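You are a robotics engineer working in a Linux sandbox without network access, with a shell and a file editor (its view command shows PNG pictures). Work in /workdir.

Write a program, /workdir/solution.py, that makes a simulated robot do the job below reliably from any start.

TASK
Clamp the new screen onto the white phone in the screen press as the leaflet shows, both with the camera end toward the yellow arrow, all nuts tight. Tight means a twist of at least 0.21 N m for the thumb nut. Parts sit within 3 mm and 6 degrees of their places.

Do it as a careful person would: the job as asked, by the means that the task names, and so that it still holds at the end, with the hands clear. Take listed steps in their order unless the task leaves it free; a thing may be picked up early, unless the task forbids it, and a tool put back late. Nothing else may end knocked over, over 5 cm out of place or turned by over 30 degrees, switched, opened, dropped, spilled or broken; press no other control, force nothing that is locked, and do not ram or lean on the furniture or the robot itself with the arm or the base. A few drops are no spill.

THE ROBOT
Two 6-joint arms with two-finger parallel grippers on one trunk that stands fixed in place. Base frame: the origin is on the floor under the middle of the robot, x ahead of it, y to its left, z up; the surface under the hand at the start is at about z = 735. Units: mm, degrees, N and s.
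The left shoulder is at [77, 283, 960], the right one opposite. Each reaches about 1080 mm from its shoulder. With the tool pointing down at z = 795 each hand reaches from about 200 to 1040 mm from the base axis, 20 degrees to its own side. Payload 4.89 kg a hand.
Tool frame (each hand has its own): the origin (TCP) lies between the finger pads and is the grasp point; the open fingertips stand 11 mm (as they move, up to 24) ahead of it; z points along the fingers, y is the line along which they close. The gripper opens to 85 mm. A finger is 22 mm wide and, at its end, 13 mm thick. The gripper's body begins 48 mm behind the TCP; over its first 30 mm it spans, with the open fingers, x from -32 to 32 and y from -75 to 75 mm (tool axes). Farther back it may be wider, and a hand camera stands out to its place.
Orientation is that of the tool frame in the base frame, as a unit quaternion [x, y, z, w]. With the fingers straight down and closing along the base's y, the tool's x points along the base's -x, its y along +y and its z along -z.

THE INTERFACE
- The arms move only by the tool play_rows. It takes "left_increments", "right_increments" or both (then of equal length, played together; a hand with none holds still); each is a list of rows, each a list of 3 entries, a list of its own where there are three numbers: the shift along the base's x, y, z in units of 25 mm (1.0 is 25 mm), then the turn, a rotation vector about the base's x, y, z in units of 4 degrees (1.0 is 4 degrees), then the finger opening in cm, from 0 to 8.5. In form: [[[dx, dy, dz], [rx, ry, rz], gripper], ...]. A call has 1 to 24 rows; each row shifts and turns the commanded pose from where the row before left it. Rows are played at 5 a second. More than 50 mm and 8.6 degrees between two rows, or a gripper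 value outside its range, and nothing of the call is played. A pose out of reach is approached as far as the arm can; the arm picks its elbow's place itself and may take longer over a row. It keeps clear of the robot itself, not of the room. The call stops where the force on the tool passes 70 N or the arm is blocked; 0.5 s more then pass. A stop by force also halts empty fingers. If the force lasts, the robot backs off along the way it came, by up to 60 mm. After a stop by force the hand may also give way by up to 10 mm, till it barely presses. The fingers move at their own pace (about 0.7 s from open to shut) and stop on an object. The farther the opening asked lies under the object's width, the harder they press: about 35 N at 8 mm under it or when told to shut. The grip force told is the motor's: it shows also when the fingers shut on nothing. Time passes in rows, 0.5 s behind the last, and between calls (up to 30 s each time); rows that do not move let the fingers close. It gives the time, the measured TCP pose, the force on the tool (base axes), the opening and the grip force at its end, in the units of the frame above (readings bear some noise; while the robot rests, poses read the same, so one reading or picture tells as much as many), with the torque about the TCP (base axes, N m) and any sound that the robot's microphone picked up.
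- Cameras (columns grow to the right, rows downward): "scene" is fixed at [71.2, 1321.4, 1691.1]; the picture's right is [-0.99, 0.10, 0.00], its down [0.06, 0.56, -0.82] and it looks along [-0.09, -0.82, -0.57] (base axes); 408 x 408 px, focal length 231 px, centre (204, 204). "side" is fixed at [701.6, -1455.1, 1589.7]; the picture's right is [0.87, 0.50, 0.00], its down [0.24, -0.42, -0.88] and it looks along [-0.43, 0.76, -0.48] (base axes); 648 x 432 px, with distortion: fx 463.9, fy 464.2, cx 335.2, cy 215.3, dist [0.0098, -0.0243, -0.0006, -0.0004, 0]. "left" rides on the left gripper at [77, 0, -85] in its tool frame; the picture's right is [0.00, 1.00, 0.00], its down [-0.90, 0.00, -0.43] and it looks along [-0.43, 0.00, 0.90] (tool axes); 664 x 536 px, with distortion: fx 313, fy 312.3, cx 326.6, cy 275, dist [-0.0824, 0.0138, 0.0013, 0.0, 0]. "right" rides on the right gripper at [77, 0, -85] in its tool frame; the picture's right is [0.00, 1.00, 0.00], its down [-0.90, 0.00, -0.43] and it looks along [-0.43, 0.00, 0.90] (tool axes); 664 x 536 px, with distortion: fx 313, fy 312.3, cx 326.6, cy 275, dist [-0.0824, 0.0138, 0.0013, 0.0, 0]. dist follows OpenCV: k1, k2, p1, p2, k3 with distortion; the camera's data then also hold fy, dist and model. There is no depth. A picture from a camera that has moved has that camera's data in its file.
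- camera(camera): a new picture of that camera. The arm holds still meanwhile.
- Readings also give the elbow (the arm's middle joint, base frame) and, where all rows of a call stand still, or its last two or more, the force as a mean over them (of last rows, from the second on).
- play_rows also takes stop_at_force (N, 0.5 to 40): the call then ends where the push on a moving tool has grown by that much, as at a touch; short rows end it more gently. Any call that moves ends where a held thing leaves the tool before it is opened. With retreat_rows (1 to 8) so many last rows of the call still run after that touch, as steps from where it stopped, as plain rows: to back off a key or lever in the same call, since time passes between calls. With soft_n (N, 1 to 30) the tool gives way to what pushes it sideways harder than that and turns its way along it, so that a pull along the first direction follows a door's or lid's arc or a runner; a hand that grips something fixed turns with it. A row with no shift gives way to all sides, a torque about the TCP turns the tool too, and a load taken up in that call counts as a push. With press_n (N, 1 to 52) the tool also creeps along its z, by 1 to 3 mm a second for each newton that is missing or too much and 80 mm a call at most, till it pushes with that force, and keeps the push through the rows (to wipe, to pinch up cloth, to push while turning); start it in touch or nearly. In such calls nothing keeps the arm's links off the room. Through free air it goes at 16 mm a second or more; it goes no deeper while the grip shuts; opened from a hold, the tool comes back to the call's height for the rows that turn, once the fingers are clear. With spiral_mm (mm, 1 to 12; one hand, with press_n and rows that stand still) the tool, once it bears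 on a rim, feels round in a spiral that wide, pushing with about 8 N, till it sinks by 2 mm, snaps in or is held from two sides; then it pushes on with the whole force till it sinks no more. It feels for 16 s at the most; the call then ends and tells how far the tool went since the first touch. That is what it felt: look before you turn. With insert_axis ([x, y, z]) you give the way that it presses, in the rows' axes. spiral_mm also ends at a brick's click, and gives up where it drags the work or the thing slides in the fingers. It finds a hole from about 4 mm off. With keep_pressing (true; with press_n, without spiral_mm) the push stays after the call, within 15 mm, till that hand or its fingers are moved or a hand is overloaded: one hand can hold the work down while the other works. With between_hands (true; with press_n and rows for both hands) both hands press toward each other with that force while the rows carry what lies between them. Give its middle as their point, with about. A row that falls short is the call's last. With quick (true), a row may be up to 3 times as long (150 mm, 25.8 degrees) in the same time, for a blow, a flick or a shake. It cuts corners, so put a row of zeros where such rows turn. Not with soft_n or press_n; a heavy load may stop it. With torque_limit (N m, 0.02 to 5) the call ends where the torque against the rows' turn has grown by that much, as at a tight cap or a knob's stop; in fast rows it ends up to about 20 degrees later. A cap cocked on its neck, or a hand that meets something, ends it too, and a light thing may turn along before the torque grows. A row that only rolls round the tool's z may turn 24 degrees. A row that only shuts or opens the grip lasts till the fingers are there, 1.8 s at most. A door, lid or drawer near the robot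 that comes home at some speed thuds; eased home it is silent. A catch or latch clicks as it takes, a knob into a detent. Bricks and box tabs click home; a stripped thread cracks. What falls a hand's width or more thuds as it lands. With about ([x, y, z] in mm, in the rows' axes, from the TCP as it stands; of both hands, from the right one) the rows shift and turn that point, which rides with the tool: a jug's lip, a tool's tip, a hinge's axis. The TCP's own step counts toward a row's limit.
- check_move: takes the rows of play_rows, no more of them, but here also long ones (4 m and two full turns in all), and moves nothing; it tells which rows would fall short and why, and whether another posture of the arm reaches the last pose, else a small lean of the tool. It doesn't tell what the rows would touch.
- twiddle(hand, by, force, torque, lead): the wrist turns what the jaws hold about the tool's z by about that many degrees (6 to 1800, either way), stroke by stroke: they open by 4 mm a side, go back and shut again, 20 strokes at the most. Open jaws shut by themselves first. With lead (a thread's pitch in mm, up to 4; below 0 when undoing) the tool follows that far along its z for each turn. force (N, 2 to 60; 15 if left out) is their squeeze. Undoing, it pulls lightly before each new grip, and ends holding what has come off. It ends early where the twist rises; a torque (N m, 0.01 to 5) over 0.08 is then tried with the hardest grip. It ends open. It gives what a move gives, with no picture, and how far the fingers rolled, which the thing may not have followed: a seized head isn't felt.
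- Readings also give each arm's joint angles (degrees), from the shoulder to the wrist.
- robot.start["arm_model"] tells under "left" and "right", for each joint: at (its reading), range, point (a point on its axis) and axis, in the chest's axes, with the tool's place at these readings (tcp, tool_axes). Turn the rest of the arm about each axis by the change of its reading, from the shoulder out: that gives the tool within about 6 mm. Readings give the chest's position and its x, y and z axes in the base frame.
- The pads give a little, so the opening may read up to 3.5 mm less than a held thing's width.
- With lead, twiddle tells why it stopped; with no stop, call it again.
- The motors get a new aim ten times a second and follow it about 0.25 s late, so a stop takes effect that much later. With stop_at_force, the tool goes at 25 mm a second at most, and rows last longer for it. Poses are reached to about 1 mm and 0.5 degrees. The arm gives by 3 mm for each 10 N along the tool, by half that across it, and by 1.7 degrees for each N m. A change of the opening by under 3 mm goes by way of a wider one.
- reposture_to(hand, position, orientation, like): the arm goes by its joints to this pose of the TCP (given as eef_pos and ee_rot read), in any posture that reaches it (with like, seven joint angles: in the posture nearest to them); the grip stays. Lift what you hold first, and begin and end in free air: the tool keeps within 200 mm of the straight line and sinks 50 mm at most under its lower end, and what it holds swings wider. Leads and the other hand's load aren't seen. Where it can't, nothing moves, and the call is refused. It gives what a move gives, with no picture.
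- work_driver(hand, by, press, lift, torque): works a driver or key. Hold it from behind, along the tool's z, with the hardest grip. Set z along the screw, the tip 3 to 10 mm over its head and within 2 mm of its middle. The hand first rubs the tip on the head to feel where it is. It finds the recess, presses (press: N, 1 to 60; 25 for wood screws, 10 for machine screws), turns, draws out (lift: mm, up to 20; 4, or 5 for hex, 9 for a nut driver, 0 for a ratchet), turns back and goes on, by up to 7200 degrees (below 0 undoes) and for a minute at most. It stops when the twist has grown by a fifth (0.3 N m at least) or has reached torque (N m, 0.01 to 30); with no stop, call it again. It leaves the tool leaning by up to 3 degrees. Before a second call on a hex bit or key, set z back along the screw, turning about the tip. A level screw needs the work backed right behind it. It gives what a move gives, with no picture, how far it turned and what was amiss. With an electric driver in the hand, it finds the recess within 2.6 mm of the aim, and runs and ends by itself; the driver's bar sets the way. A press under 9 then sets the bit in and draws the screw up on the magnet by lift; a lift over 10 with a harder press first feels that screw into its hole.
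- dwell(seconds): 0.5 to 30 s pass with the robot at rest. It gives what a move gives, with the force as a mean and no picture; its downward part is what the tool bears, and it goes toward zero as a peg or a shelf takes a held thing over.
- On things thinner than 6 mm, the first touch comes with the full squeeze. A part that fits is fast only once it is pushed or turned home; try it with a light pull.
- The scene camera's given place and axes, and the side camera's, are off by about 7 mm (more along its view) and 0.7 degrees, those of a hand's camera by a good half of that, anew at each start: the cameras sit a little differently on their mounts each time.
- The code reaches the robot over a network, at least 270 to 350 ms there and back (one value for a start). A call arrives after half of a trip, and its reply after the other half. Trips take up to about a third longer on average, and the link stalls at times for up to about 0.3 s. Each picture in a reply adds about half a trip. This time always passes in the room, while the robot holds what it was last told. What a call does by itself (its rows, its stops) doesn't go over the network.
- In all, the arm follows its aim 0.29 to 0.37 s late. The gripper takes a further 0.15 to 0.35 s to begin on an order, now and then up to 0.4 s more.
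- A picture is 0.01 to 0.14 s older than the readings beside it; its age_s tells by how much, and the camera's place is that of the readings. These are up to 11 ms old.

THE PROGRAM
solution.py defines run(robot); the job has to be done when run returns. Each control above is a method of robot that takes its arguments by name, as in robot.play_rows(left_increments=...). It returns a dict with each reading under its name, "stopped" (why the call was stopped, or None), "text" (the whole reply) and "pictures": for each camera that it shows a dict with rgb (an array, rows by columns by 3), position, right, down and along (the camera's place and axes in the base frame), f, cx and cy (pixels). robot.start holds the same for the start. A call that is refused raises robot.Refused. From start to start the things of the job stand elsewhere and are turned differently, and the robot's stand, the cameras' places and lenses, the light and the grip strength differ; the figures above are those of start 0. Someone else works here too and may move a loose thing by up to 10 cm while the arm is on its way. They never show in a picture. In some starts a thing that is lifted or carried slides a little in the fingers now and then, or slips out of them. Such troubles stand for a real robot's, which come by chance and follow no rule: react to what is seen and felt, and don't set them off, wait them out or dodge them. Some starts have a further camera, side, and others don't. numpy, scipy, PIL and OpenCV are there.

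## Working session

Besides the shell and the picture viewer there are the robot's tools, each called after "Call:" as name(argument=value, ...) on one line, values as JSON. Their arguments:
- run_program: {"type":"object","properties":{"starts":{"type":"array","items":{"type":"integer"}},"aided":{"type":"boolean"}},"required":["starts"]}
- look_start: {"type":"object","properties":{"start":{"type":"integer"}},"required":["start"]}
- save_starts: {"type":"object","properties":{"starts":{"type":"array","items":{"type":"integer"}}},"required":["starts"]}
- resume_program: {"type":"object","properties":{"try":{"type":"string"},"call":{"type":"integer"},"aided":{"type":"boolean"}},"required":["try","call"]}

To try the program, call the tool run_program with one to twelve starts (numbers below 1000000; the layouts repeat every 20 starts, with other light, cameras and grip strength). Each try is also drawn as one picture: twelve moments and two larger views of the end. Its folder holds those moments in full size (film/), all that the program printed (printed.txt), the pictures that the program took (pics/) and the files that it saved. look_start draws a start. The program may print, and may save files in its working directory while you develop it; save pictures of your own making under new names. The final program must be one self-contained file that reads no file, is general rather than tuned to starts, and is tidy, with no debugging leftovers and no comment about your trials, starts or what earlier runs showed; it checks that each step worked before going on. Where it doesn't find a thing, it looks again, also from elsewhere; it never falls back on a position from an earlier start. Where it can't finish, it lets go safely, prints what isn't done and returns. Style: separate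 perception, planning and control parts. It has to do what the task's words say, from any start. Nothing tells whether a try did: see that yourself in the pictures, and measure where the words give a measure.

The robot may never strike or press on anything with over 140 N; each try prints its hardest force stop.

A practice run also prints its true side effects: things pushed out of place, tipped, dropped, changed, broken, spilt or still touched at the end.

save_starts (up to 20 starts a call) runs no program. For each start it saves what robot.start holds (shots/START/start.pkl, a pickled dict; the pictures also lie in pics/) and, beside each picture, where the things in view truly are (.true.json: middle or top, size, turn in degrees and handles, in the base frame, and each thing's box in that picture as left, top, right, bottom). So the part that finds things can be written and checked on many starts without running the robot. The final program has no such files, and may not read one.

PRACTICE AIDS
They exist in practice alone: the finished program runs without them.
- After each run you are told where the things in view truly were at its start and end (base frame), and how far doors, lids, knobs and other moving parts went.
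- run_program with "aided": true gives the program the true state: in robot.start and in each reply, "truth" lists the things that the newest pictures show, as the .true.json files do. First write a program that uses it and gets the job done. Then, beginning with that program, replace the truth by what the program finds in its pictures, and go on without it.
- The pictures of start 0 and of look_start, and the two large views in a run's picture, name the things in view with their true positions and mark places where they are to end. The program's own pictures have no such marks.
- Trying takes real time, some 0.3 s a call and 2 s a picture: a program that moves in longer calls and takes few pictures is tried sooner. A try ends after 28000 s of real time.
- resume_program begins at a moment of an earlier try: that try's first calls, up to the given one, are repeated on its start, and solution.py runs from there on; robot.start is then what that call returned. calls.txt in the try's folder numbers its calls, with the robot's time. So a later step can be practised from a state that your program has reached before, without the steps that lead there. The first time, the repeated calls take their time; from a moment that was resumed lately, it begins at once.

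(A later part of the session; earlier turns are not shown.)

```bash
cd /workdir/dev/src; cat 10_geometry.py 20_things.py 30_view.py
```

```text
import functools
import itertools
import re

import cv2
import numpy as np
from scipy.spatial.transform import Rotation

# =============================================================================
# Geometry (millimetres and degrees throughout)
# =============================================================================

UP = np.array([0.0, 0.0, 1.0])
POINTING_DOWN = np.diag([-1.0, 1.0, -1.0])
HALF_TURN = (0, 0, 0, 0, 0, 180)


def turn(rotation_vector):
    return Rotation.from_rotvec(rotation_vector, degrees=True).as_matrix()


def turn_vector(matrix):
    return Rotation.from_matrix(matrix).as_rotvec(degrees=True)


def wrap(angle, period=360.0):
    return (angle + period / 2) % period - period / 2


def downward(yaw, pitch=0.0):
    """Tool axes with the fingers down and the camera looking toward the heading `yaw`."""
    return turn([0, 0, yaw]) @ turn([0, pitch, 0]) @ POINTING_DOWN


class Pose:
    """A rigid placement: axes R and origin p."""

    def __init__(self, R=None, p=(0, 0, 0)):
        self.R = np.eye(3) if R is None else np.array(R, float)
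        self.p = np.array(p, float)

    @classmethod
    def level(cls, x, y, z, yaw=0.0):
        return cls(turn([0, 0, yaw]), (x, y, z))

    def __matmul__(self, other):
        return Pose(self.R @ other.R, self.apply(other.p))

    def apply(self, points):
        return np.asarray(points, float) @ self.R.T + self.p

    def inverse(self):
        return Pose(self.R.T, -self.R.T @ self.p)

    def shifted(self, shift):
        return Pose(self.R, self.p + shift)

    def at_height(self, z):
        return Pose(self.R, (self.p[0], self.p[1], z))

    def raised(self, height):
        return self.shifted(height * UP)

    def advanced(self, distance):
        """Shifted along its own z."""
        return self.shifted(distance * self.R[:, 2])

    def levelled(self):
        return Pose.level(*self.p, self.yaw)

    def nudged(self, step):
        """Shifted along and turned about its own axes."""
        return self @ Pose(turn(step[3:]), step[:3])

    def gap_to(self, other):
        """Distance and angle to another pose."""
        return np.linalg.norm(other.p - self.p), np.linalg.norm(turn_vector(self.R.T @ other.R))

    @property
    def yaw(self):
        return np.degrees(np.arctan2(self.R[1, 0], self.R[0, 0]))

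    @property
    def heading(self):
        """Of a tool that points down: where its camera looks."""
        return wrap(self.yaw + 180)

    @property
    def tilt(self):
        return np.degrees(np.arccos(min(1.0, abs(self.R[2, 2]))))


def rounded_box(length, width, radius, centre=(0.0, 0.0)):
    """Anticlockwise outline of a rectangle with round corners."""
    corners = []
    for k, (sx, sy) in enumerate([(1, 1), (-1, 1), (-1, -1), (1, -1)]):
        angles = np.radians(90 * k + np.linspace(0, 90, 5 if radius else 1))
        middle = [sx * (length / 2 - radius), sy * (width / 2 - radius)]
        corners.append(middle + radius * np.c_[np.cos(angles), np.sin(angles)])
    return np.vstack(corners) + centre


def circle(radius, centre=(0.0, 0.0), sides=24):
    angles = (np.arange(sides) + 0.5) * 2 * np.pi / sides
    return radius / np.cos(np.pi / sides) * np.c_[np.cos(angles), np.sin(angles)] + centre


def lifted(outline, z):
    return np.c_[outline, np.full(len(outline), float(z))]


def lookup(cells, layer):
    """A raster's values at (column, row) places; beyond the raster those of its border."""
    columns = np.clip(np.rint(cells[..., 0]).astype(int), 0, layer.shape[1] - 1)
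    return layer[np.clip(np.rint(cells[..., 1]).astype(int), 0, layer.shape[0] - 1), columns]


# =============================================================================
# What the things and the gripper look like
#
# A thing's frame has its origin in the middle of its top face, z up and x along
# its length: toward the camera end of phone and screen, toward the press's arrow.
# =============================================================================

ALWAYS, WALL_HIDDEN, WALL_SEEN = 0, -1, 1
BRIGHTER, EITHER, DARKER = 1, 0, -1
HOLE = "hole"


def edge_points(outline, z=0.0, inside=EITHER, when=ALWAYS, spacing=3.0, closed=True):
    """Rows of (point, outward normal, brightness inside, when it shows) along an outline."""
    outline = np.asarray(outline, float)
    ends = np.roll(outline, -1, axis=0) if closed else outline[1:]
    rows = []
    for a, b in zip(outline, ends):
        length = np.linalg.norm(b - a)
        along = (b - a) / length
        count = max(1, int(length / spacing))
        for share in (np.arange(count) + 0.5) / count:
            rows.append([*(a + share * (b - a)), z, along[1], -along[0], 0.0, inside, when])
    return np.array(rows)


def patch(x0, x1, y0, y1):
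    return rounded_box(x1 - x0, y1 - y0, 0, ((x0 + x1) / 2, (y0 + y1) / 2))


def within(outline, points):
    """How deep each point lies inside a convex anticlockwise outline; below 0 is outside."""
    sides = np.roll(outline, -1, axis=0) - outline
    inward = sides[:, ::-1] * [-1, 1] / np.linalg.norm(sides, axis=1, keepdims=True)
    return ((points[..., None, :2] - outline) * inward).sum(-1).min(-1)


def spread_over(half_size, step):
    return np.array(list(itertools.product(*[np.arange(-half, half, step) for half in half_size])))


def colour_patches(paint):
    """Sample points, colour and weight for each painted area; a weight below 0 marks
    where the rim's colour must not show: in the holes and in a ring around the thing."""
    outline, rim = paint[0]
    half = outline.max(0) + 8
    points = spread_over(half, np.sqrt(half.prod()) / 24)
    depths = [within(area, points) for area, _ in paint]
    areas = [np.all([depths[k] > 1.5] + [depth < -1.5 for depth in depths[k + 1:]], axis=0) for k in range(len(paint))]
    holes = [area for area, (_, colour) in zip(areas, paint) if colour == HOLE]
    patches = [(area, colour, 1.0) for area, (_, colour) in zip(areas, paint) if colour not in (None, HOLE)]
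    patches += [(np.any(holes, axis=0), rim, -1.0)] if holes else []
    patches += [((depths[0] < -3.5) & (depths[0] > -7), rim, -0.4 if holes else -1.0)]
    shuffle = np.random.default_rng(0).permutation
    return [(shuffle(points[area])[:60], colour, weight) for area, colour, weight in patches]


class Shape:
    """An upright prism under its top face."""

    def __init__(self, outline, height):
        self.outline, self.height = outline, height
        self.length, self.width = np.ptp(outline, axis=0)

    def body(self, pose, margin=0.0):
        """Corner points of its volume, those of the top face first."""
        outline = self.outline * (1 + 2 * margin / np.array([self.length, self.width]))
        return pose.apply(np.vstack([lifted(outline, 0), lifted(outline, -self.height)]))


class Kind(Shape):
    """Shape and looks of one kind of thing. `paint` lists (outline, colour) of its face, each over the ones
    before. `back` is the kind that it looks like from the other side, unless either side may be up. `steps` are
    the prisms that it is made of, from the face on."""

    def __init__(self, name, height, paint, edges, symmetry, count=1, back=None, steps=None):
        super().__init__(paint[0][0], height)
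        self.name, self.count = name, count
        self.paint, self.back, self.steps = paint, back, steps or [self]
        self.patches = colour_patches(paint)
        self.edges = np.vstack(edges)
        self.symmetry = symmetry        # the turn after which it looks the same
        self.is_round = symmetry < 90

    def skin(self):
        """Places, normals and colours of points spread evenly over the surface, in random order."""
        def colour_at(place, paint):
            return next((colour for area, colour in paint[::-1] if within(area, place) > 0), rim)

        def is_buried(point):
            return any(0 < top - point[2] < step.height and within(step.outline, point) > 0 for step, top in steps)

        random, rim, spots = np.random.default_rng(0), self.paint[0][1], []
        steps = list(zip(self.steps, np.cumsum([0] + [-step.height for step in self.steps])))
        spacing = np.sqrt(self.length * self.width + (self.length + self.width) * self.height) / 20
        for step, top in steps:
            places = spread_over(step.outline.max(0), spacing)
            places += random.uniform(0, spacing, places.shape)
            for place in places[within(step.outline, places) > 0]:
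                spots.append(((*place, top), UP, colour_at(place, self.paint)))
                spots.append(((*place, top - step.height), -UP, colour_at(place, (self.back or self).paint)))
            for row in edge_points(step.outline, spacing=spacing ** 2 / step.height):
                spots.append(((*row[:2], top - random.uniform(0, step.height)), row[3:6], rim))
        spots = [(place, normal, colour) for place, normal, colour in spots if not is_buried(place + 0.1 * normal)]
        random.shuffle(spots)
        return [np.array(column) for column in zip(*spots)]


STUD, STUDS = Shape(circle(4, sides=8), 61.0), [(36, 46), (-36, -46), (36, -46), (-36, 46)]
GUIDE, GUIDES = Shape(rounded_box(14, 15, 0), 23.0), [(x, y) for x in (59.6, -59.6) for y in (26.1, -26.1)]
RIB, RIBS = Shape(rounded_box(4, 34, 0), 7.0), [(x, y) for x in (69.5, 136.5) for y in (-180, -90, 0, 90, 180)]
THREAD_PITCH, THREAD_ENTRY = 1.25, 5.75      # a nut meets the thread that far above its seat
SCREEN_MARKS = np.array([(52, 14.3), (52, 14.3), (52, -4), (52, 0), (52, 4)])

_slab = rounded_box(124, 58, 8)
_board, _battery = patch(38.7, 55.2, -23, 23), patch(-38, 29.4, -5, 20.3)
_glass = patch(-44.7, 44.7, -24.8, 24.8)
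_bar = rounded_box(113.4, 19.8, 4)
_bar_holes = [circle(4.5, (x, 0), 32) for x in (46, -46)]
_nut, _ring, _bore = circle(13.15, sides=10) @ turn([0, 0, 18])[:2, :2].T, circle(9.5), circle(4.5, sides=20)
_collar, _base, _mat = circle(7.5), rounded_box(169.4, 129.4, 8), rounded_box(379, 499, 0)
_arrow = np.array([[68.85, -11.35], [83.3, 0], [68.85, 11.35]])
_guides = [np.array([[66.6, 19], [66.6, 33.6], [52.5, 33.6]])[::sx * sy] * (sx, sy)
           for sx in (1, -1) for sy in (1, -1)]

BED = Kind("red bed", 5, [(_slab, "red")], [edge_points(_slab)], 180)
PHONE = Kind("phone", 6, [(_slab, "pale"), (_board, "green"), (_battery, "grey")],
             [edge_points(_slab, 0, BRIGHTER), edge_points(_battery, 0, DARKER),
              edge_points(_board, 0, DARKER)], 360,
             back=Kind("phone's back", 6, [(_slab, "pale")], [edge_points(_slab)], 180))
SCREEN = Kind("screen", 2, [(_slab, "pale"), (_glass, "dark")],
              [edge_points(_slab), edge_points(_glass, 0, DARKER)], 360,
              back=Kind("screen's back", 2, [(_slab, "pale")], [edge_points(_slab)], 180))
PAD = Kind("yellow pad", 5, [(_slab, "yellow")], [edge_points(_slab)], 180)
PLATE = Kind("pressure plate", 10, [(_slab, "pale"), (_glass, "pale"), (_battery, "pale")],
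             [edge_points(_slab, 0, BRIGHTER)], 180)
BAR = Kind("cross bar", 8, [(_bar, "orange")] + [(hole, HOLE) for hole in _bar_holes],
           [edge_points(_bar)] + [edge_points(hole) for hole in _bar_holes], 180, 2)
BUFFER = Kind("buffer", 12, [(_ring, "rubber"), (_bore, HOLE)],
              [edge_points(_ring, 0, EITHER, WALL_HIDDEN), edge_points(_ring, 0, BRIGHTER, WALL_SEEN),
               edge_points(_ring, -12, EITHER, WALL_SEEN), edge_points(_bore, 0, DARKER)], 15, 4)
NUT = Kind("thumb nut", 14, [(_nut, "brass"), (_bore, HOLE)],
           [edge_points(_nut, spacing=2), edge_points(_bore, 0, DARKER)], 36, 4,
           back=Kind("collar", 14, [(_collar, "brass"), (_bore, HOLE)], [edge_points(_collar)], 15),
           steps=[Shape(_nut, 9), Shape(_collar, 5)])
PRESS = Kind("press", 14, [(_base, "grey"), (rounded_box(136, 72, 8), None), (_arrow, "yellow")],
             [edge_points(_base, 0, EITHER, WALL_HIDDEN, 4), edge_points(_arrow, 0, BRIGHTER)]
             + [edge_points(guide, GUIDE.height, BRIGHTER, closed=False) for guide in _guides]
             + [edge_points(circle(3.07, stud, 14), STUD.height, BRIGHTER, WALL_HIDDEN) for stud in STUDS], 360)
MAT = Kind("mat", 2, [(_mat, None)],
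           [edge_points(_mat, spacing=12)]
           + [edge_points(RIB.outline + rib, RIB.height, BRIGHTER) for rib in RIBS], 360)
LAYERS = [BED, PHONE, SCREEN, PAD, PLATE]
PARTS = LAYERS + [BAR, BUFFER, NUT]
STEEP = 45.0        # tilted farther, a part stands on edge rather than lies


class Thing:
    """One thing of a kind at a pose; `quality` tells how well the pictures bear that out."""

    def __init__(self, kind, pose, quality=1.0):
        self.kind, self.pose, self.quality = kind, pose, quality

    def body(self, margin=0.0):
        return self.kind.body(self.pose, margin)

    def turned_over(self):
        """The thing in the same space, with its face where its back was."""
        return Thing(self.kind, self.pose.nudged([0, 0, -self.kind.height, 180, 0, 0]), self.quality)

    @property
    def middle(self):
        return self.pose.advanced(-self.kind.height / 2).p

    @property
    def is_face_down(self):
        return self.pose.R[2, 2] < 0

    @property
    def is_overturned(self):
        return self.is_face_down or self.pose.tilt > STEEP

    @property
    def upper_side(self):
        return (self.turned_over() if self.is_face_down else self).pose

    def footprint(self, margin=0.0):
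        return self.kind.body(self.upper_side, margin)[:len(self.kind.outline), :2]

    def top_at(self, points):
        """The height of its upper side's plane over the given places."""
        side = self.upper_side
        return side.p[2] - (points[..., :2] - side.p[:2]) @ side.R[:2, 2] / max(side.R[2, 2], 0.01)

    def overlap(self, other, margin=0.0):
        """Area and middle of the part of the table that both of them stand over."""
        area, corners = cv2.intersectConvexConvex(self.footprint(margin).astype(np.float32),
                                                  other.footprint().astype(np.float32))
        return area, corners.reshape(-1, 2).mean(0) if area > 0 else None


def clearest(things):
    return max(things, key=lambda thing: thing.quality, default=None)


def standing_on(pose, shape, places):
    """Things of one shape that stand at places given in a frame: ribs on the mat, studs and guides on the press."""
    return [Thing(shape, pose.nudged([x, y, shape.height, 0, 0, 0])) for x, y in places]


def uprights(press):
    return standing_on(press, STUD, STUDS) + standing_on(press, GUIDE, GUIDES)


FULL_OPENING = 85.0
CAMERA_PLACE = np.array([77.0, 0.0, -85.0])     # in the tool frame
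CLEAR_SIGHT = np.array([-0.25, 0.0, 0.968])     # toward the middle of what the fingers leave of the picture


def tip_reach(opening):
    """How far the fingertips stand ahead of the TCP; they swing on an arc."""
    return 24.5 - 0.96 * (57 - np.sqrt(57 ** 2 - (opening / 2 - 5.1) ** 2))


def hand_sections(opening):
    """The hand as convex blocks in the tool frame, each a list of (half x, y from, y to, z)."""
    y, tip = opening / 2, tip_reach(opening)
    finger = [[(11, y, y + 7, tip), (11, y, y + 7, tip - 39)],
              [(8, y + 6, y + 13, tip - 3), (13, y + 5, y + 18, tip - 39)],
              [(13, y + 2, y + 18, tip - 39), (10, y + 2, y + 38, tip - 53), (20, 4, 30, -60)],
              [(13, y + 22, max(y + 41, 70), tip - 54), (15, 35, 78, -75)]]
    blocks = [[(x, side * a, side * b, z) for x, a, b, z in block] for block in finger for side in (1, -1)]
    return blocks + [[(13, -38, 38, -48), (32, -40, 40, -62), (38, -45, 45, -80)]]


def hand_blocks(opening):
    """Corner points of each block of the hand."""
    return [np.array([(sx * x, y, z) for x, a, b, z in block for sx in (1, -1) for y in (a, b)], float)
            for block in hand_sections(opening)]


def hand_points(opening):
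    """Points that fill the hand and its camera, to test them against the surroundings."""
    def span(a, b, step):
        return np.linspace(a, b, int(abs(b - a) / step) + 2)

    points = list(itertools.product(span(55, 105, 12), span(-25, 25, 12), [-75]))
    for block in hand_sections(opening):
        for lower, upper in zip(np.array(block), np.array(block[1:])):
            for share in np.linspace(0, 1, 4):
                x, a, b, z = lower + share * (upper - lower)
                step = 7 if z < 10 else 3
                points += itertools.product(span(-x, x, step), span(a, b, step), [z])
    return np.array(points)


@functools.lru_cache(maxsize=None)
def swept_by_hand(width, opening):
    """The points of the hand both open and closed on a width, with the fingertips at z = 0."""
    return np.vstack([hand_points(w) - tip_reach(w) * UP for w in (opening, width + 2)])


# =============================================================================
# Perception: cameras and model fitting
# =============================================================================

class Mount:
    """How a hand camera really sits: a lever from the TCP and a twist, in its reported axes."""

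    SPREAD = np.array([4.0, 4.0, 7.0, 0.4, 0.4, 0.4])

    def __init__(self, picture, tool):
        axes = reported_axes(picture)
        self.nominal = np.r_[axes.T @ (np.array(picture["position"]) - tool.p), 0, 0, 0]
        self.values = self.nominal.copy()
        self.calibrated = False


def reported_axes(picture):
    u, _, vt = np.linalg.svd(np.array([picture["right"], picture["down"], picture["along"]]).T)
    return u @ vt


class View:
    """One picture with the geometry that belongs to it; a fixed camera has no tool."""

    def __init__(self, picture, tool=None, opening=None, mount=None):
        self.image = np.asarray(picture["rgb"])[..., :3].astype(np.float32)
        self.focal = np.array([picture["f"], picture.get("fy", picture["f"])])
        self.centre = np.array([picture["cx"], picture["cy"]])
        self.distortion = np.array(picture.get("dist", np.zeros(5)), float)
        self.axes, self.tool = reported_axes(picture), tool or Pose()
        self.mount = mount or Mount(picture, self.tool)
        self.colours = {}
        self.free = np.zeros(self.image.shape[:2], bool)
        self.free[3:-3, 3:-3] = True
        if tool:
            self.free = self.without([tool.apply(block) for block in hand_blocks(opening)], 5)

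    def camera(self, values=None):
        values = self.mount.values if values is None else values
        return Pose(self.axes @ turn(values[3:]), self.tool.p + self.axes @ values[:3])

    def project(self, points, camera=None):
        """Pixels of base-frame points; points out of sight land far outside the picture."""
        local = (camera or self.camera()).inverse().apply(points)
        depth = np.maximum(local[..., 2], 1.0)
        x, y = local[..., 0] / depth, local[..., 1] / depth
        k1, k2, p1, p2, k3 = self.distortion
        r2 = np.minimum(x * x + y * y, 3.0)
        gain = 1 + r2 * (k1 + r2 * (k2 + r2 * k3))
        u = x * gain + 2 * p1 * x * y + p2 * (r2 + 2 * x * x)
        v = y * gain + 2 * p2 * x * y + p1 * (r2 + 2 * y * y)
        return np.clip(np.stack([u, v], -1) * self.focal + self.centre, -4000, 4000)

    def covered_by(self, bodies, margin=0):
        """The mask of the pixels that the given convex bodies cover."""
        covered = np.zeros(self.free.shape, np.uint8)
        for body in bodies:
            between = (body[:, None] + body[None]).reshape(-1, 3) / 2
            cv2.fillConvexPoly(covered, cv2.convexHull(self.project(between).round().astype(np.int32)), 1)
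        return cv2.dilate(covered, np.ones((2 * margin + 1,) * 2, np.uint8)) > 0

    def without(self, bodies, margin=2):
        """The mask of usable pixels, less those that the given convex bodies cover."""
        return self.free & ~self.covered_by(bodies, margin) if len(bodies) else self.free

    def sample(self, pixels, method=cv2.INTER_LINEAR):
        pixels = pixels.astype(np.float32)
        return cv2.remap(self.image, pixels[..., 0], pixels[..., 1], method)

    def shows(self, pixels, mask=None):
        return lookup(pixels, self.free if mask is None else mask)

    def nearest_edges(self, pixels, normals, inside, reach):
        """Offset along each normal to the best colour edge, and that edge's strength."""
        steps = np.arange(-reach - 1, reach + 1.01, 0.5)
        line = pixels[:, None] + steps[None, :, None] * normals[:, None]
        across = 0.7 * (normals[:, ::-1] * [1, -1])[:, None]
        profile = sum(self.sample(line + k * across, method=cv2.INTER_CUBIC) for k in (-1, 0, 1)) / 3
        change = profile[:, 2:] - profile[:, :-2]
        strength = np.linalg.norm(change, axis=2) * (change.sum(2) * inside[:, None] <= 0)
        before, here, after = strength[:, :-2], strength[:, 1:-1], strength[:, 2:]
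        steps = steps[2:-2]
        merit = np.where((here >= before) & (here > after), here * np.exp(-(steps / reach) ** 2), 0)
        best = (np.arange(len(pixels)), merit.argmax(1))
        bend = np.minimum(before[best] - 2 * here[best] + after[best], -1e-6)
        offset = steps[best[1]] + np.clip(0.25 * (before[best] - after[best]) / bend, -0.25, 0.25)
        return offset, np.where(merit[best] > 0, here[best], 0)


class Match:
    """The edge points of a thing paired with the edges that one view shows."""

    MIN_STRENGTH = 9.0

    def __init__(self, kind, pose, view, mask, reach):
        camera = view.camera()
        points, outward = pose.apply(kind.edges[:, :3]), kind.edges[:, 3:6] @ pose.R.T
        pixels = view.project(points, camera)
        along = view.project(points + 0.1 * np.cross(pose.R[:, 2], outward), camera) - pixels
        normals = along[:, ::-1] * [-1, 1] / (np.linalg.norm(along, axis=1, keepdims=True) + 1e-9)
        facing = ((camera.p - points) * outward).sum(1)
        expected = view.shows(pixels, mask) & (facing * kind.edges[:, 7] >= 0)
        offset, strength = view.nearest_edges(pixels, normals, kind.edges[:, 6], reach)
        found = expected & (strength > self.MIN_STRENGTH)
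        self.view, self.expected, self.found = view, expected, found
        self.points, self.normals = kind.edges[found, :3], normals[found]
        self.targets = (pixels + offset[:, None] * normals)[found]

    def errors(self, pose, mount_values=None):
        pixels = self.view.project(pose.apply(self.points), self.view.camera(mount_values))
        return ((pixels - self.targets) * self.normals).sum(1)

    def agreeing(self, pose):
        """For each edge point, whether the view shows an edge just there."""
        close = self.found.copy()
        close[self.found] = np.abs(self.errors(pose)) < 0.9
        return close


WIDE, NARROW = (7, 5, 3, 2, 1.5, 1.5), (3, 2, 1.5, 1.5)
LOOSE = (20, 20, 8, 10, 10, 20)
LEVEL = (20, 20, 0.01, 0.01, 0.01, 20)
UPRIGHT = (20, 20, 10, 0.01, 0.01, 20)
NEARLY_LEVEL = (20, 20, 0.2, 1, 1, 20)
STEADY = (1.5, 1.5, 0.1, 0.1, 0.1, 1.5)
SEATED = (1, 1, 0.5, 0.3, 0.3, 2)
ON_THREAD = (0.3, 0.3, 5, 1, 1, 20)


def fit_pose(kind, guess, views, spread=LOOSE, reaches=WIDE, hidden_by=(), mount=None):
    """Refine a pose on the edges in the views; `spread` is how far each of its six
    coordinates may be off. With `mount`, that camera is calibrated along with it.
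    The quality of the resulting thing is the share of its edges that the views show."""
    masks = [view.without(hidden_by) for view in views]
    weight = 1 / np.r_[spread, Mount.SPREAD if mount else []]
    state = np.r_[np.zeros(6), mount.values - mount.nominal if mount else []]

    def errors(matches, x):
        pose = guess.nudged(x[:6])
        return np.concatenate([m.errors(pose, mount.nominal + x[6:] if mount else None) for m in matches])

    for reach in reaches:
        matches = [Match(kind, guess.nudged(state[:6]), view, mask, reach) for view, mask in zip(views, masks)]
        error = errors(matches, state)
        slope = np.array([errors(matches, state + 0.01 * unit) - error for unit in np.eye(len(state))]).T / 0.01
        step = np.zeros(len(state))
        for scale in (1.0, 0.6, 0.4, 0.3, 0.25):
            trust = 1 / (1 + ((error + slope @ step) / (scale * reach)) ** 2)
            step = -np.linalg.solve((slope.T * trust) @ slope + np.diag(weight ** 2),
                                    (slope.T * trust) @ error + weight ** 2 * state)
        state = state + step
        if mount:
            mount.values = mount.nominal + state[6:]
    pose = guess.nudged(state[:6])
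    agreeing, expected = np.sum([(m.agreeing(pose).sum(), m.expected.sum()) for m in matches], axis=0)
    return Thing(kind, pose, agreeing / max(expected, 12))
```

```bash
cd /workdir/dev/src; cat 40_find.py
```

```text
# =============================================================================
# Perception: finding the mat and the things on it
# =============================================================================

class Grid:
    """A level grid of points, to lay pictures out as seen from above."""

    def __init__(self, frame, size, step):
        self.frame, self.step = frame, step
        self.half = np.ceil(np.array(size) / 2 / step).astype(int)
        xs, ys = np.meshgrid(*[np.arange(-n, n + 1) * step for n in self.half])
        self.points = frame.apply(np.stack([xs, ys, np.zeros_like(xs)], -1))
        self.shape = xs.shape

    def cells(self, points):
        """Column and row of base-frame points."""
        return (points[..., :2] - self.frame.p[:2]) @ self.frame.R[:2, :2] / self.step + self.half

    def cover(self, outline):
        mask = np.zeros(self.shape, np.uint8)
        cv2.fillConvexPoly(mask, cv2.convexHull((self.cells(outline) * 16).round().astype(np.int32)), 1, shift=4)
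        return mask > 0

    def disc(self, radius):
        return cv2.getStructuringElement(cv2.MORPH_ELLIPSE, (2 * int(round(radius / self.step)) + 1,) * 2)

    def without_specks(self, mask, radius):
        return cv2.morphologyEx(mask.astype(np.uint8), cv2.MORPH_OPEN, self.disc(radius)) > 0


MIN_QUALITY = 0.6       # under this, a sighting is not believed
MAT_COLOUR = np.array([84.0, 140.0, 194.0])
ANY_HUE = (-60, 300)
COLOURS = {  # ranges of hue, saturation and value, once the light is evened out on the mat
    "blue": [(195, 232, 0.3, 1, 0.12, 9)],
    "wood": [(12, 45, 0.25, 0.8, 0.25, 9)],
    "red": [(-14, 12, 0.35, 1, 0.45, 9)],
    "orange": [(10, 34, 0.4, 1, 0.6, 9), (25, 50, 0.2, 0.44, 0.82, 9)],       # plain, and with a gleam on it
    "yellow": [(37, 85, 0.2, 1, 0.5, 9)],
    "green": [(90, 170, 0.15, 1, 0.3, 9)],
    "brass": [(35, 100, 0.2, 1, 0.55, 9), (*ANY_HUE, 0, 0.25, 0.72, 9)],
    "pale": [(*ANY_HUE, 0, 0.27, 0.6, 9)],
    "grey": [(*ANY_HUE, 0, 0.3, 0.2, 0.62)],
    "rubber": [(*ANY_HUE, 0, 0.35, 0.2, 0.45)],
    "dark": [(*ANY_HUE, 0, 0.4, 0, 0.8)]}


def hue_saturation_value(image):
    smooth = cv2.GaussianBlur(image.astype(np.float32), (0, 0), 0.6)
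    hue, saturation, value = cv2.split(cv2.cvtColor(smooth / 255, cv2.COLOR_RGB2HSV))
    return np.dstack([(hue + 60) % 360 - 60, saturation, value])


def in_range(channels, limits):
    return cv2.inRange(channels, limits[::2], limits[1::2]) > 0


def mat_pixels(view):
    return in_range(hue_saturation_value(view.image), (198, 228, 0.47, 1, 0.15, 9)) & view.free


def colour_mask(view, colour):
    """The pixels of a view that have the named colour."""
    if not view.colours:
        mat = mat_pixels(view)
        gain = MAT_COLOUR / np.median(view.image[mat], axis=0) if mat.sum() > 2000 else 1.0
        channels = hue_saturation_value(view.image * gain)
        for name, ranges in COLOURS.items():
            view.colours[name] = np.any([in_range(channels, limits) for limits in ranges], axis=0)
    return view.colours[colour]


def find_mat(views, level):
    """The rough pose of the blue mat, or None."""
    grid = Grid(Pose(p=(600, 0, level)), (1200, 2000), 4.0)
    blue = np.any([lookup(view.project(grid.points), mat_pixels(view)) for view in views], axis=0)
    blue = cv2.morphologyEx(grid.without_specks(blue, 4).astype(np.uint8), cv2.MORPH_CLOSE, grid.disc(30))
    _, labels, stats, _ = cv2.connectedComponentsWithStats(blue)
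    areas = stats[1:, cv2.CC_STAT_AREA] * grid.step ** 2
    if not len(areas) or areas.max() < 150 ** 2:
        return None
    centre, size, yaw = cv2.minAreaRect(grid.points[labels == areas.argmax() + 1][:, :2].astype(np.float32))
    return Pose.level(*centre, level, wrap(yaw + 90 * (size[0] > size[1]), 180))


def fit_mat(guess, press, views, hidden_by):
    """The mat's exact pose, turned so that its ribs are on the half where the press does not stand."""
    if guess.inverse().apply(press.p)[0] > 0:
        guess = guess.nudged(HALF_TURN)
    return fit_pose(MAT, guess, views, LEVEL, (5, 4) + NARROW, hidden_by).pose


class TopView:
    """What several views show on one level plane, as the share of each colour in each cell."""

    def __init__(self, views, frame, size):
        self.views, self.grid, self.maps = views, Grid(frame, size, 2.0), {}
        self.pixels = [view.project(self.grid.points) for view in views]
        self.weights = []
        for view, pixels in zip(views, self.pixels):
            ray = view.camera().p - self.grid.points
            steep = ray[..., 2] / np.linalg.norm(ray, axis=-1)
            self.weights.append(view.shows(pixels) * steep ** 6)
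        self.total = np.sum(self.weights, axis=0)

    def share(self, colour):
        if colour not in self.maps:
            votes = sum(weight * lookup(pixels, colour_mask(view, colour))
                        for view, pixels, weight in zip(self.views, self.pixels, self.weights))
            share = np.where(self.total > 0, votes / (self.total + 1e-9), 0.3).astype(np.float32)
            self.maps[colour] = cv2.GaussianBlur(share, (0, 0), 0.7)
        return self.maps[colour]

    def proposals(self, kind):
        """Poses at which the colours look like this kind of thing, best first."""
        grid, stride, border = self.grid, 1 if kind.width < 40 else 2, int(kind.length / 2)
        painted = np.max([self.share(colour) for _, colour, weight in kind.patches if weight > 0], axis=0)
        reach = max(1, int(kind.width / grid.step / 1.5)) | 1
        seeds = np.argwhere(cv2.blur(painted, (reach, reach))[::stride, ::stride] > 0.45)[:, ::-1] * stride
        strides = np.array([1, grid.shape[1] + 2 * border])
        places = (seeds + border) @ strides
        yaws = [0] if kind.is_round else np.arange(0, kind.symmetry, 5)
        scores = np.ones((len(yaws), len(seeds)), np.float32)
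        for points, colour, weight in kind.patches[::-1]:
            layer = np.pad(self.share(colour), border, constant_values=0.3).ravel()
            for row, yaw in zip(scores, yaws):
                alive = row > 0.45
                offsets = np.rint(points[:32] @ turn([0, 0, yaw])[:2, :2].T / grid.step).astype(int) @ strides
                share = layer[offsets[:, None] + places[alive]].mean(0).clip(0, 1)
                row[alive] *= (share if weight > 0 else 1 + weight * share) ** (1.5 / len(kind.patches))
        off_mat = -within(MAT.outline, (seeds - grid.half) * grid.step)
        scores = (scores > 0.45) * (scores + 0.1 * (off_mat < 25))
        while scores.any():
            best, seed = np.unravel_index(scores.argmax(), scores.shape)
            place = grid.points[seeds[seed, 1], seeds[seed, 0]]
            yield Pose.level(*place, grid.frame.yaw + yaws[best])
            apart = (seeds - seeds[seed]) * grid.step @ turn([0, 0, yaws[best]])[:2, :2]
            scores[:, (abs(apart) < (0.7 * kind.length, 0.7 * kind.width)).all(1)] = 0


def colour_share(colour, points, views, masks):
    """The share of the points that the views show in a colour; None if too few of them are in sight."""
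    hits = []
    for view, mask in zip(views, masks):
        pixels = view.project(points)
        hits.extend(lookup(pixels[view.shows(pixels, mask)], colour_mask(view, colour)))
    return np.mean(hits) if len(hits) > 0.2 * len(points) else None


def colour_score(kind, pose, views, hidden_by=()):
    """The share of sample points with the right colour, in the patch where it is lowest."""
    if kind is PRESS:
        hidden_by = [*hidden_by, *(part.body(1) for part in uprights(pose))]
    masks, shares = [view.without(hidden_by) for view in views], []
    for points, colour, weight in kind.patches:
        share = colour_share(colour, pose.apply(lifted(points, 0)), views, masks)
        if share is not None:
            shares.append(share if weight > 0 else 1 + 0.7 * weight * share)
    return min(shares, default=0.0)


def share_in_sight(thing, view, mask=None):
    return view.shows(view.project(thing.pose.apply(thing.kind.edges[:, :3])), mask).mean()


def screen_faces_forward(pose, views):
    """Whether the screen's lens and slot are at the pose's +x end rather than at the other."""
    def darkness(end):
        contrast = []
        for view in views:
            marks, frame = (view.project(end.apply(lifted(SCREEN_MARKS + (dx, 0), 0))) for dx in (0, 5.5))
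            if view.shows(marks).all() and view.shows(frame).all():
                dark, light = (view.sample(pixels[None])[0].mean() for pixels in (marks, frame))
                contrast.append(1 - dark / max(light, 1))
        return np.mean(contrast) if contrast else 0.15

    return darkness(pose) >= darkness(pose.nudged(HALF_TURN))


def confirm(kind, guess, views, spread, reaches=WIDE, hidden_by=()):
    """The thing fitted from a guess, with a quality from its edges and its colours."""
    views = [view for view in views if share_in_sight(Thing(kind, guess), view) > 0.25]
    if not views:
        return Thing(kind, guess, 0.0)
    fit = fit_pose(kind, guess, views, spread, reaches, hidden_by)
    pose = fit.pose
    if kind is SCREEN and not screen_faces_forward(pose, views):
        pose = pose.nudged(HALF_TURN)
    return Thing(kind, pose, fit.quality * min(1.0, colour_score(kind, pose, views, hidden_by) / 0.7))


def confirm_loose(kind, guess, views, hidden_by):
    """As `confirm`, for a part that may lie aslant on something."""
    stereo = sum(share_in_sight(Thing(kind, guess), view) > 0.5 for view in views) > 1
    spread = LOOSE if stereo or kind in LAYERS else NEARLY_LEVEL
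    best = confirm(kind, guess, views, spread, WIDE, hidden_by)
    if kind in LAYERS and 0.15 < best.quality < 0.88:
        level = best.pose.levelled()
        for roll, pitch in (12, 0), (-12, 0), (0, 9), (0, -9):
            other = confirm(kind, level.nudged([0, 0, 2, roll, pitch, 0]), views, spread, WIDE, hidden_by)
            if other.quality > best.quality + 0.03:
                best = other
    return best


def follow(thing, views, hidden_by):
    """A known thing as new views show it; it keeps its height and slant unless it has moved."""
    steady = confirm(thing.kind, thing.pose, views, STEADY, NARROW, hidden_by)
    if steady.quality > 0.85:
        return steady
    moved = confirm_loose(thing.kind, thing.pose, views, hidden_by)
    if moved.quality > max(steady.quality + 0.05, MIN_QUALITY):
        return moved
    if steady.quality < MIN_QUALITY and colour_score(thing.kind, thing.pose, views, hidden_by) > 0.45:
        return Thing(thing.kind, thing.pose, MIN_QUALITY)
    return steady


class Silhouette:
    """Finds a part that may lie in any way, as the pose in which it best covers what is strange in the views.
    `backdrops` has two masks for each view: the pixels that look as they would without it, and those that do not."""

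    # how many poses go on, how far they are varied, and at how many points they are judged
    STAGES = [(400, 9, 64), (150, 6, 96), (60, 4, 128), (20, 2.5, 256), (8, 1.5, 512), (3, 0.8, 1024)]

    def __init__(self, kind, views, backdrops, floor):
        self.kind, self.views, self.floor = kind, views, floor
        self.random = np.random.default_rng(0)
        points, self.normals, colours = kind.skin
        self.points = points + kind.height / 2 * UP
        colours = np.where(np.isin(colours, (HOLE, "rubber")), "dark", colours)
        names, self.colours = np.unique(colours, return_inverse=True)
        self.evidence = [np.array([self.weigh(colour_mask(view, name), *backdrop) for name in names])
                         for view, backdrop in zip(views, backdrops)]

    @staticmethod
    def weigh(has_colour, usual, strange):
        """From -1 to 1, how far each pixel speaks for a spot of one colour being seen there."""
        votes = strange * (0.5 + 0.5 * has_colour) - (usual & ~has_colour)
        return cv2.GaussianBlur(votes.astype(np.float32), (0, 0), 1.0)

    def scores(self, axes, middles, count):
        """For many poses at once: the evidence within the outline, and the size of the outline in the views."""
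        points = self.points[:count] @ axes.transpose(0, 2, 1) + middles[:, None]
        score, size = -0.02 * np.maximum(0, self.floor - points[..., 2].min(1)), 0.0
        for view, evidence in zip(self.views, self.evidence):
            rays = view.camera().p - middles
            rays = np.einsum("nij,ni->nj", axes, rays / np.linalg.norm(rays, axis=1, keepdims=True))
            facing, pixels = np.maximum(0, rays @ self.normals[:count].T), view.project(points)
            columns, rows = np.moveaxis(np.clip(np.rint(pixels), 0, np.array(view.free.shape[::-1]) - 1), -1, 0)
            score += (facing * evidence[self.colours[:count], rows.astype(int), columns.astype(int)]).mean(1)
            size += (facing * view.shows(pixels)).mean(1)
        return score, size

    def starts(self, mat):
        """Random poses near the places over the mat that look strange from all sides, the best first."""
        corner = np.array([MAT.length / 2 + 30, MAT.width / 2 + 30, 45])
        places = mat.raised(45).apply(self.random.uniform(-corner, corner, (200000, 3)))
        votes = sum(lookup(view.project(places), evidence.max(0)) for view, evidence in zip(self.views, self.evidence))
        middles = self.random.choice(places[np.argsort(-votes)[:int(4 * self.kind.length)]], 12000)
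        middles += self.random.normal(0, np.array([0.12, 0.12, 0.05]) * self.kind.length, middles.shape)
        axes = Rotation.from_quat(self.random.normal(size=(len(middles), 4))).as_matrix()
        order = np.argsort(-self.scores(axes, middles, 64)[0])
        return axes[order], middles[order]

    def improve(self, axes, middles, spread, count):
        """For each pose the best of some random changes of it, sorted from the best on."""
        tries, turning = 120000 // (len(axes) * count) + 2, 120 / np.sqrt(self.kind.length * self.kind.width)
        steps = self.random.normal(0, spread, (tries * len(axes), 6))
        steps[:len(axes)] = 0
        axes = turn(turning * steps[:, :3]) @ np.tile(axes, (tries, 1, 1))
        middles = 0.6 * steps[:, 3:] + np.tile(middles, (tries, 1))
        scores = self.scores(axes, middles, count)[0].reshape(tries, -1)
        chosen = np.ravel_multi_index((scores.argmax(0), np.arange(scores.shape[1])), scores.shape)
        chosen = chosen[np.argsort(-scores.max(0))]
        return axes[chosen], middles[chosen]

    def search(self, mat):
        """The best fitting thing and its score; its quality is the share of its outline that is borne out."""
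        axes, middles = self.starts(mat)
        for keep, spread, count in self.STAGES:
            for _ in range(2):
                axes, middles = self.improve(axes[:keep], middles[:keep], spread, count)
        (score,), (size,) = self.scores(axes[:1], middles[:1], len(self.points))
        pose = Pose(axes[0], middles[0]).advanced(self.kind.height / 2)
        return Thing(self.kind, pose, score / max(size, 0.3)), score


def share_shown_over(thing, other, views):
    """How much of a thing's outline shows where it crosses another thing; None if out of sight."""
    crossing = within(other.footprint(), thing.pose.apply(thing.kind.edges[:, :3])) > 1.5
    matches = [Match(thing.kind, thing.pose, view, view.free, 1.5) for view in views]
    expected = sum(match.expected[crossing].sum() for match in matches)
    return sum(match.agreeing(thing.pose)[crossing].sum() for match in matches) / expected if expected > 3 else None


def coincide(one, other):
    """Whether two sightings can only be one and the same thing."""
    if one.kind is not other.kind and not (one.kind in LAYERS and other.kind in LAYERS):
        return False
    shared = one.overlap(other)[0] / (one.kind.length * one.kind.width)
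    return shared > (0.4 if one.kind is other.kind else 0.8)
```

```bash
cd /workdir/dev/src; cat 45_bench.py
```

```text
class Bench:
    """What is known of the mat, the press, the parts in the press and the loose parts."""

    SEARCH_MARGIN = 80.0

    def __init__(self, mat):
        self.lay_mat(mat)
        self.press = None
        self.loose = []
        self.mounted = []       # posed in the press's frame
        self.views = []         # those of the last update
        self.failures = []      # pairs of a thing and the tool pose at which handling it went wrong

    def lay_mat(self, mat):
        self.mat, self.level = mat, mat.p[2]
        self.grid = Grid(mat.raised(5), (MAT.length + 300, MAT.width + 300), 1.5)
        self.unexplained = np.zeros(self.grid.shape, bool)          # on the mat
        self.clutter = ~self.grid.cover(MAT.body(mat, 15))          # around it, where no bare table was seen

    def ribs(self):
        return standing_on(self.mat, RIB, RIBS)

    def press_parts(self):
        return [Thing(PRESS, self.press)] + uprights(self.press)

    def stud_bodies(self):
        return [stud.body() for stud in standing_on(self.press, STUD, STUDS)]

    def placed(self, seat):
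        """A thing given in the press's frame, in the base frame."""
        return Thing(seat.kind, self.press @ seat.pose)

    def stack(self):
        return [self.placed(seat) for seat in self.mounted]

    def stack_bodies(self):
        return [thing.body(0.5) for thing in self.stack()]

    def of_kind(self, kind):
        return [thing for thing in self.loose if thing.kind is kind]

    def missing(self):
        known = [thing.kind for thing in self.loose + self.mounted]
        return [kind for kind in PARTS if known.count(kind) < kind.count]

    def next_of_kind(self, kind):
        """The loose parts to choose from; one that fell on the stack has to go first."""
        stack, parts = Thing(BED, self.press), self.of_kind(kind)
        return [part for part in parts if part.overlap(stack)[0] > 0] or parts

    def failures_at(self, thing):
        return [tool for missed, tool in self.failures
                if missed.kind is thing.kind and np.linalg.norm(missed.pose.p - thing.pose.p) < thing.kind.width / 2]

    def top_view(self, views, height):
        size = np.array([MAT.length, MAT.width]) + 2 * self.SEARCH_MARGIN
        return TopView(views, self.mat.raised(height), size)

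    def measure_press(self, views, hidden_by=()):
        """Follow the press in new views; tells whether it stands where it was."""
        hidden_by = list(hidden_by) + self.stack_bodies()
        seen = fit_pose(PRESS, self.press, views, LEVEL, NARROW, hidden_by)
        if seen.quality < 0.7:
            seen = clearest([seen, confirm(PRESS, self.press, views, LEVEL, (10,) + WIDE, hidden_by)])
        if seen.quality > 0.5:
            self.press = seen.pose
        return seen.quality > 0.5

    def find_press(self, views):
        """Search the views for the press; tells whether it is there."""
        if self.press and self.measure_press(views):
            return True
        found = [confirm(PRESS, guess, views, LEVEL if self.mounted else UPRIGHT, (12, 9) + WIDE)
                 for guess in itertools.islice(self.top_view(views, PRESS.height).proposals(PRESS), 4)]
        best = clearest(found)
        if best is None or best.quality < 0.3:
            return False
        self.press = best.pose
        return True

    def calibrate(self, mount, views):
        """Fit a hand camera's mount and the press to each other; tells whether they agree."""
        tries, hidden_by = [], self.stack_bodies()
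        for depth in 0, 7, -7, 14, -14:
            mount.values = mount.nominal + [0, 0, depth, 0, 0, 0]
            guess = fit_pose(PRESS, self.press, views, UPRIGHT, (12, 9) + WIDE, hidden_by).pose
            tries.append((fit_pose(PRESS, guess, views, UPRIGHT, (14, 10) + WIDE, hidden_by, mount), mount.values))
            if tries[-1][0].quality > 0.92:
                break
        seen, mount.values = max(tries, key=lambda pair: pair[0].quality)
        self.press, mount.calibrated = seen.pose.levelled(), seen.quality > 0.8
        return mount.calibrated

    def measure_mat(self, views):
        """Place the mat exactly, level with the foot of the press."""
        guess = find_mat(views, self.press.p[2] - PRESS.height) or self.mat
        self.lay_mat(fit_mat(guess, self.press, views, [thing.body(1) for thing in self.press_parts() + self.loose]))

    def update(self, views):
        """Find the parts that lie face up on the mat; others, and those out of sight, stay as they are known."""
        in_sight = [thing for thing in self.loose
                    if not thing.is_overturned and any(self.in_sight(thing, view) for view in views)]
        unseen = [thing for thing in self.loose if thing not in in_sight]
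        found = [follow(thing, views, self.stud_bodies()) for thing in in_sight]
        top_view = self.top_view(views, 10.0)
        for kind in PARTS:
            found += self.search(kind, top_view, self.distinct(found, unseen) + self.stack())
        self.loose = [self.grounded(thing) for thing in self.distinct(found, unseen)]
        self.views = views
        self.mark_unexplained(views)

    def find_lost(self):
        """Search the last views for missing parts, which may stand on edge, lie face down or lie on the press."""
        while self.missing():
            backdrops = [self.backdrop(view) for view in self.views]
            found = [Silhouette(kind, self.views, backdrops, self.level).search(self.mat) for kind in self.missing()]
            found.sort(key=lambda pair: -pair[1] * pair[0].kind.length * pair[0].kind.width)
            thing = next(filter(None, (self.checked(thing) for thing, _ in found)), None)
            if thing is None:
                return
            self.loose.append(thing)
            self.mark_unexplained(self.views)

    def checked(self, silhouette):
        """The part that a silhouette stands for, or None; one that lies flat has to show its edges too."""
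        kind, side = silhouette.kind, silhouette.upper_side
        if side.tilt < STEEP and silhouette.quality > 0.2:
            seen = confirm_loose(kind, side, self.views, self.stud_bodies())
            if kind.back and seen.quality < 0.8:
                back = confirm_loose(kind.back, side, self.views, self.stud_bodies())
                seen = clearest([seen, Thing(kind, back.turned_over().pose, min(back.quality, 0.75))])
            is_new = not any(coincide(seen, other) for other in self.of_kind(kind))
            return seen if seen.quality >= MIN_QUALITY and is_new else None
        return Thing(kind, silhouette.pose if kind.back else side, MIN_QUALITY) if silhouette.quality > 0.4 else None

    def in_sight(self, thing, view):
        beside_press = thing.overlap(Thing(PRESS, self.press))[0] == 0
        blockers = [part.body() for part in self.press_parts() + self.stack()] if beside_press else []
        return share_in_sight(thing, view, view.without(blockers, 0)) > 0.7

    def search(self, kind, top_view, known):
        """Sightings of a kind beside the press, beyond those that are clearly known, until there are enough."""
        def is_new(guess):
            on_press = within(Thing(PRESS, self.press).footprint(), guess.p) > 0
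            return not on_press and not any(coincide(Thing(kind, guess), thing) for thing in clear)

        clear, found = [thing for thing in known if thing.quality > 0.8], []
        guesses = filter(is_new, top_view.proposals(kind))
        while sum(thing.kind is kind for thing in clear) < kind.count and len(found) < 3 * kind.count + 1:
            guess = next(guesses, None)
            if guess is None:
                break
            if kind not in LAYERS:
                guess = guess.at_height(self.level + kind.height)
            seen = confirm_loose(kind, guess, top_view.views, self.stud_bodies())
            seen.quality *= any(share_in_sight(seen, view) > 0.6 for view in top_view.views)
            found.append(seen)
            if seen.quality > 0.8 and not any(coincide(seen, thing) for thing in clear):
                clear.append(seen)
        return found

    def backdrop(self, view):
        """The pixels of a view that look as the known things would make them look, and those that do not."""
        layers = [thing for thing in self.stack() if thing.kind in LAYERS]
        on_mat, on_stack = view.covered_by([MAT.body(self.mat, -3)]), view.covered_by([t.body(1) for t in layers], 1)
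        on_press = view.covered_by([PRESS.body(self.press, 1)])
        usual = (colour_mask(view, "blue") | colour_mask(view, "wood") & ~on_mat
                 | on_press & colour_mask(view, "dark") & ~colour_mask(view, "pale"))
        predictable = on_mat & ~on_stack
        for outline, colour in layers[-1].kind.paint if layers else []:
            painted = view.covered_by([layers[-1].pose.apply(lifted(outline, 0))])
            usual, predictable = np.where(painted, colour_mask(view, colour), usual), predictable | painted
        others = [thing.body(1) for thing in uprights(self.press) + self.loose + self.stack()[len(layers):]]
        shown = view.without(others + [self.press.apply(lifted(PRESS.paint[-1][0], 0))], 1)
        strange = cv2.morphologyEx((predictable & ~usual).astype(np.uint8), cv2.MORPH_OPEN, np.ones((5, 5)))
        dark_fringe = cv2.dilate(strange * colour_mask(view, "dark"), np.ones((3, 3)))      # blue bleeds into it
        return shown & usual & (dark_fringe == 0), shown & (strange > 0)

    def distinct(self, found, unseen):
        """The best sightings, with no thing twice and no more of a kind than there are."""
        found = [thing for thing in found if thing.quality >= MIN_QUALITY and not thing.is_overturned]
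        found, kept = sorted(found, key=lambda thing: -thing.quality), []
        for thing in sorted(found + unseen, key=lambda thing: thing.quality < 0.75):
            rivals = kept + [part for part in self.stack() if part.kind is thing.kind]
            if sum(other.kind is thing.kind for other in rivals) < thing.kind.count:
                if not any(coincide(thing, other) for other in rivals):
                    kept.append(thing)
        return kept

    def grounded(self, thing):
        """The thing, raised if it was measured as sunk into the mat or the table."""
        floor = self.level - MAT.height * (within(MAT.body(self.mat)[:4, :2], thing.pose.p) < 0)
        sunk = floor + thing.kind.height / 2 - thing.middle[2]
        return Thing(thing.kind, thing.pose.raised(max(0.0, sunk)), thing.quality)

    def mark_unexplained(self, views):
        """Note where the mat and the table are covered by something that is none of the known things."""
        grid, known = self.grid, [thing.body(1.5) for thing in self.loose + self.stack() + self.press_parts()]
        seen, blue, wood = np.zeros((3, *grid.shape), bool)
        for view in views:
            pixels = view.project(grid.points)
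            shown = view.shows(pixels, view.without(known))
            seen |= shown
            blue |= shown & lookup(pixels, colour_mask(view, "blue"))
            wood |= shown & lookup(pixels, colour_mask(view, "wood"))
        vacant = ~np.any([grid.cover(body) for body in known], axis=0)
        strange = np.where(seen, ~blue, self.unexplained) & grid.cover(MAT.body(self.mat, -6))
        self.unexplained = grid.without_specks(strange & vacant, 1.5)
        self.clutter = grid.without_specks(self.clutter & ~wood & vacant, 8)

    def lies_on(self, upper, lower):
        """Whether one thing rests on another: by whose outline shows there, else by their heights."""
        area, middle = lower.overlap(upper)
        if upper is lower or area < 2:
            return False
        if max(upper.pose.tilt, lower.pose.tilt) > STEEP:
            return upper.pose.tilt > lower.pose.tilt
        shown = share_shown_over(upper, lower, self.views), share_shown_over(lower, upper, self.views)
        if None not in shown and abs(shown[0] - shown[1]) > 0.3:
            return shown[0] > shown[1]
        return upper.top_at(middle) > lower.top_at(middle)

    def covers(self, thing):
        return [other for other in self.loose if self.lies_on(other, thing)]

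    def seen_in(self, seat, views):
        """The part that the views show in a seat, or None; a nut may stand anywhere on its stud."""
        kind, place = seat.kind, self.placed(seat).pose
        hidden_by = [part.body() for part in uprights(self.press)] if kind in LAYERS else self.stud_bodies()
        if kind is BUFFER:      # black on dark grey, it shows best by hiding the bar under it
            foot = place.apply(lifted(kind.patches[0][0], -kind.height))
            hidden = colour_share("dark", foot, views, [view.without(hidden_by) for view in views]) or 0.0
            return Thing(kind, place, hidden) if hidden > 0.6 else None
        if kind is NUT:
            guesses = [place.nudged([0, 0, z, 0, 0, yaw]) for z in (0, 6, 12) for yaw in (0, 18)]
            spread, highest = ON_THREAD, 16.0
        else:
            guesses, spread, highest = [place], SEATED, 3.0
        seen = clearest(confirm(kind, guess, views, spread, WIDE[1:], hidden_by) for guess in guesses)
        offset = place.inverse() @ seen.pose
        in_line = kind.is_round or (abs(wrap(offset.yaw, kind.symmetry)) < 4 and offset.tilt < 4)
        in_place = np.linalg.norm(offset.p[:2]) < 2.5 and -4 < offset.p[2] < highest
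        return seen if seen.quality > 0.5 and in_line and in_place else None

    def mount(self, seat):
        if seat not in self.mounted:
            self.mounted.append(seat)
        self.loose = [thing for thing in self.loose if not coincide(thing, self.placed(seat))]
```

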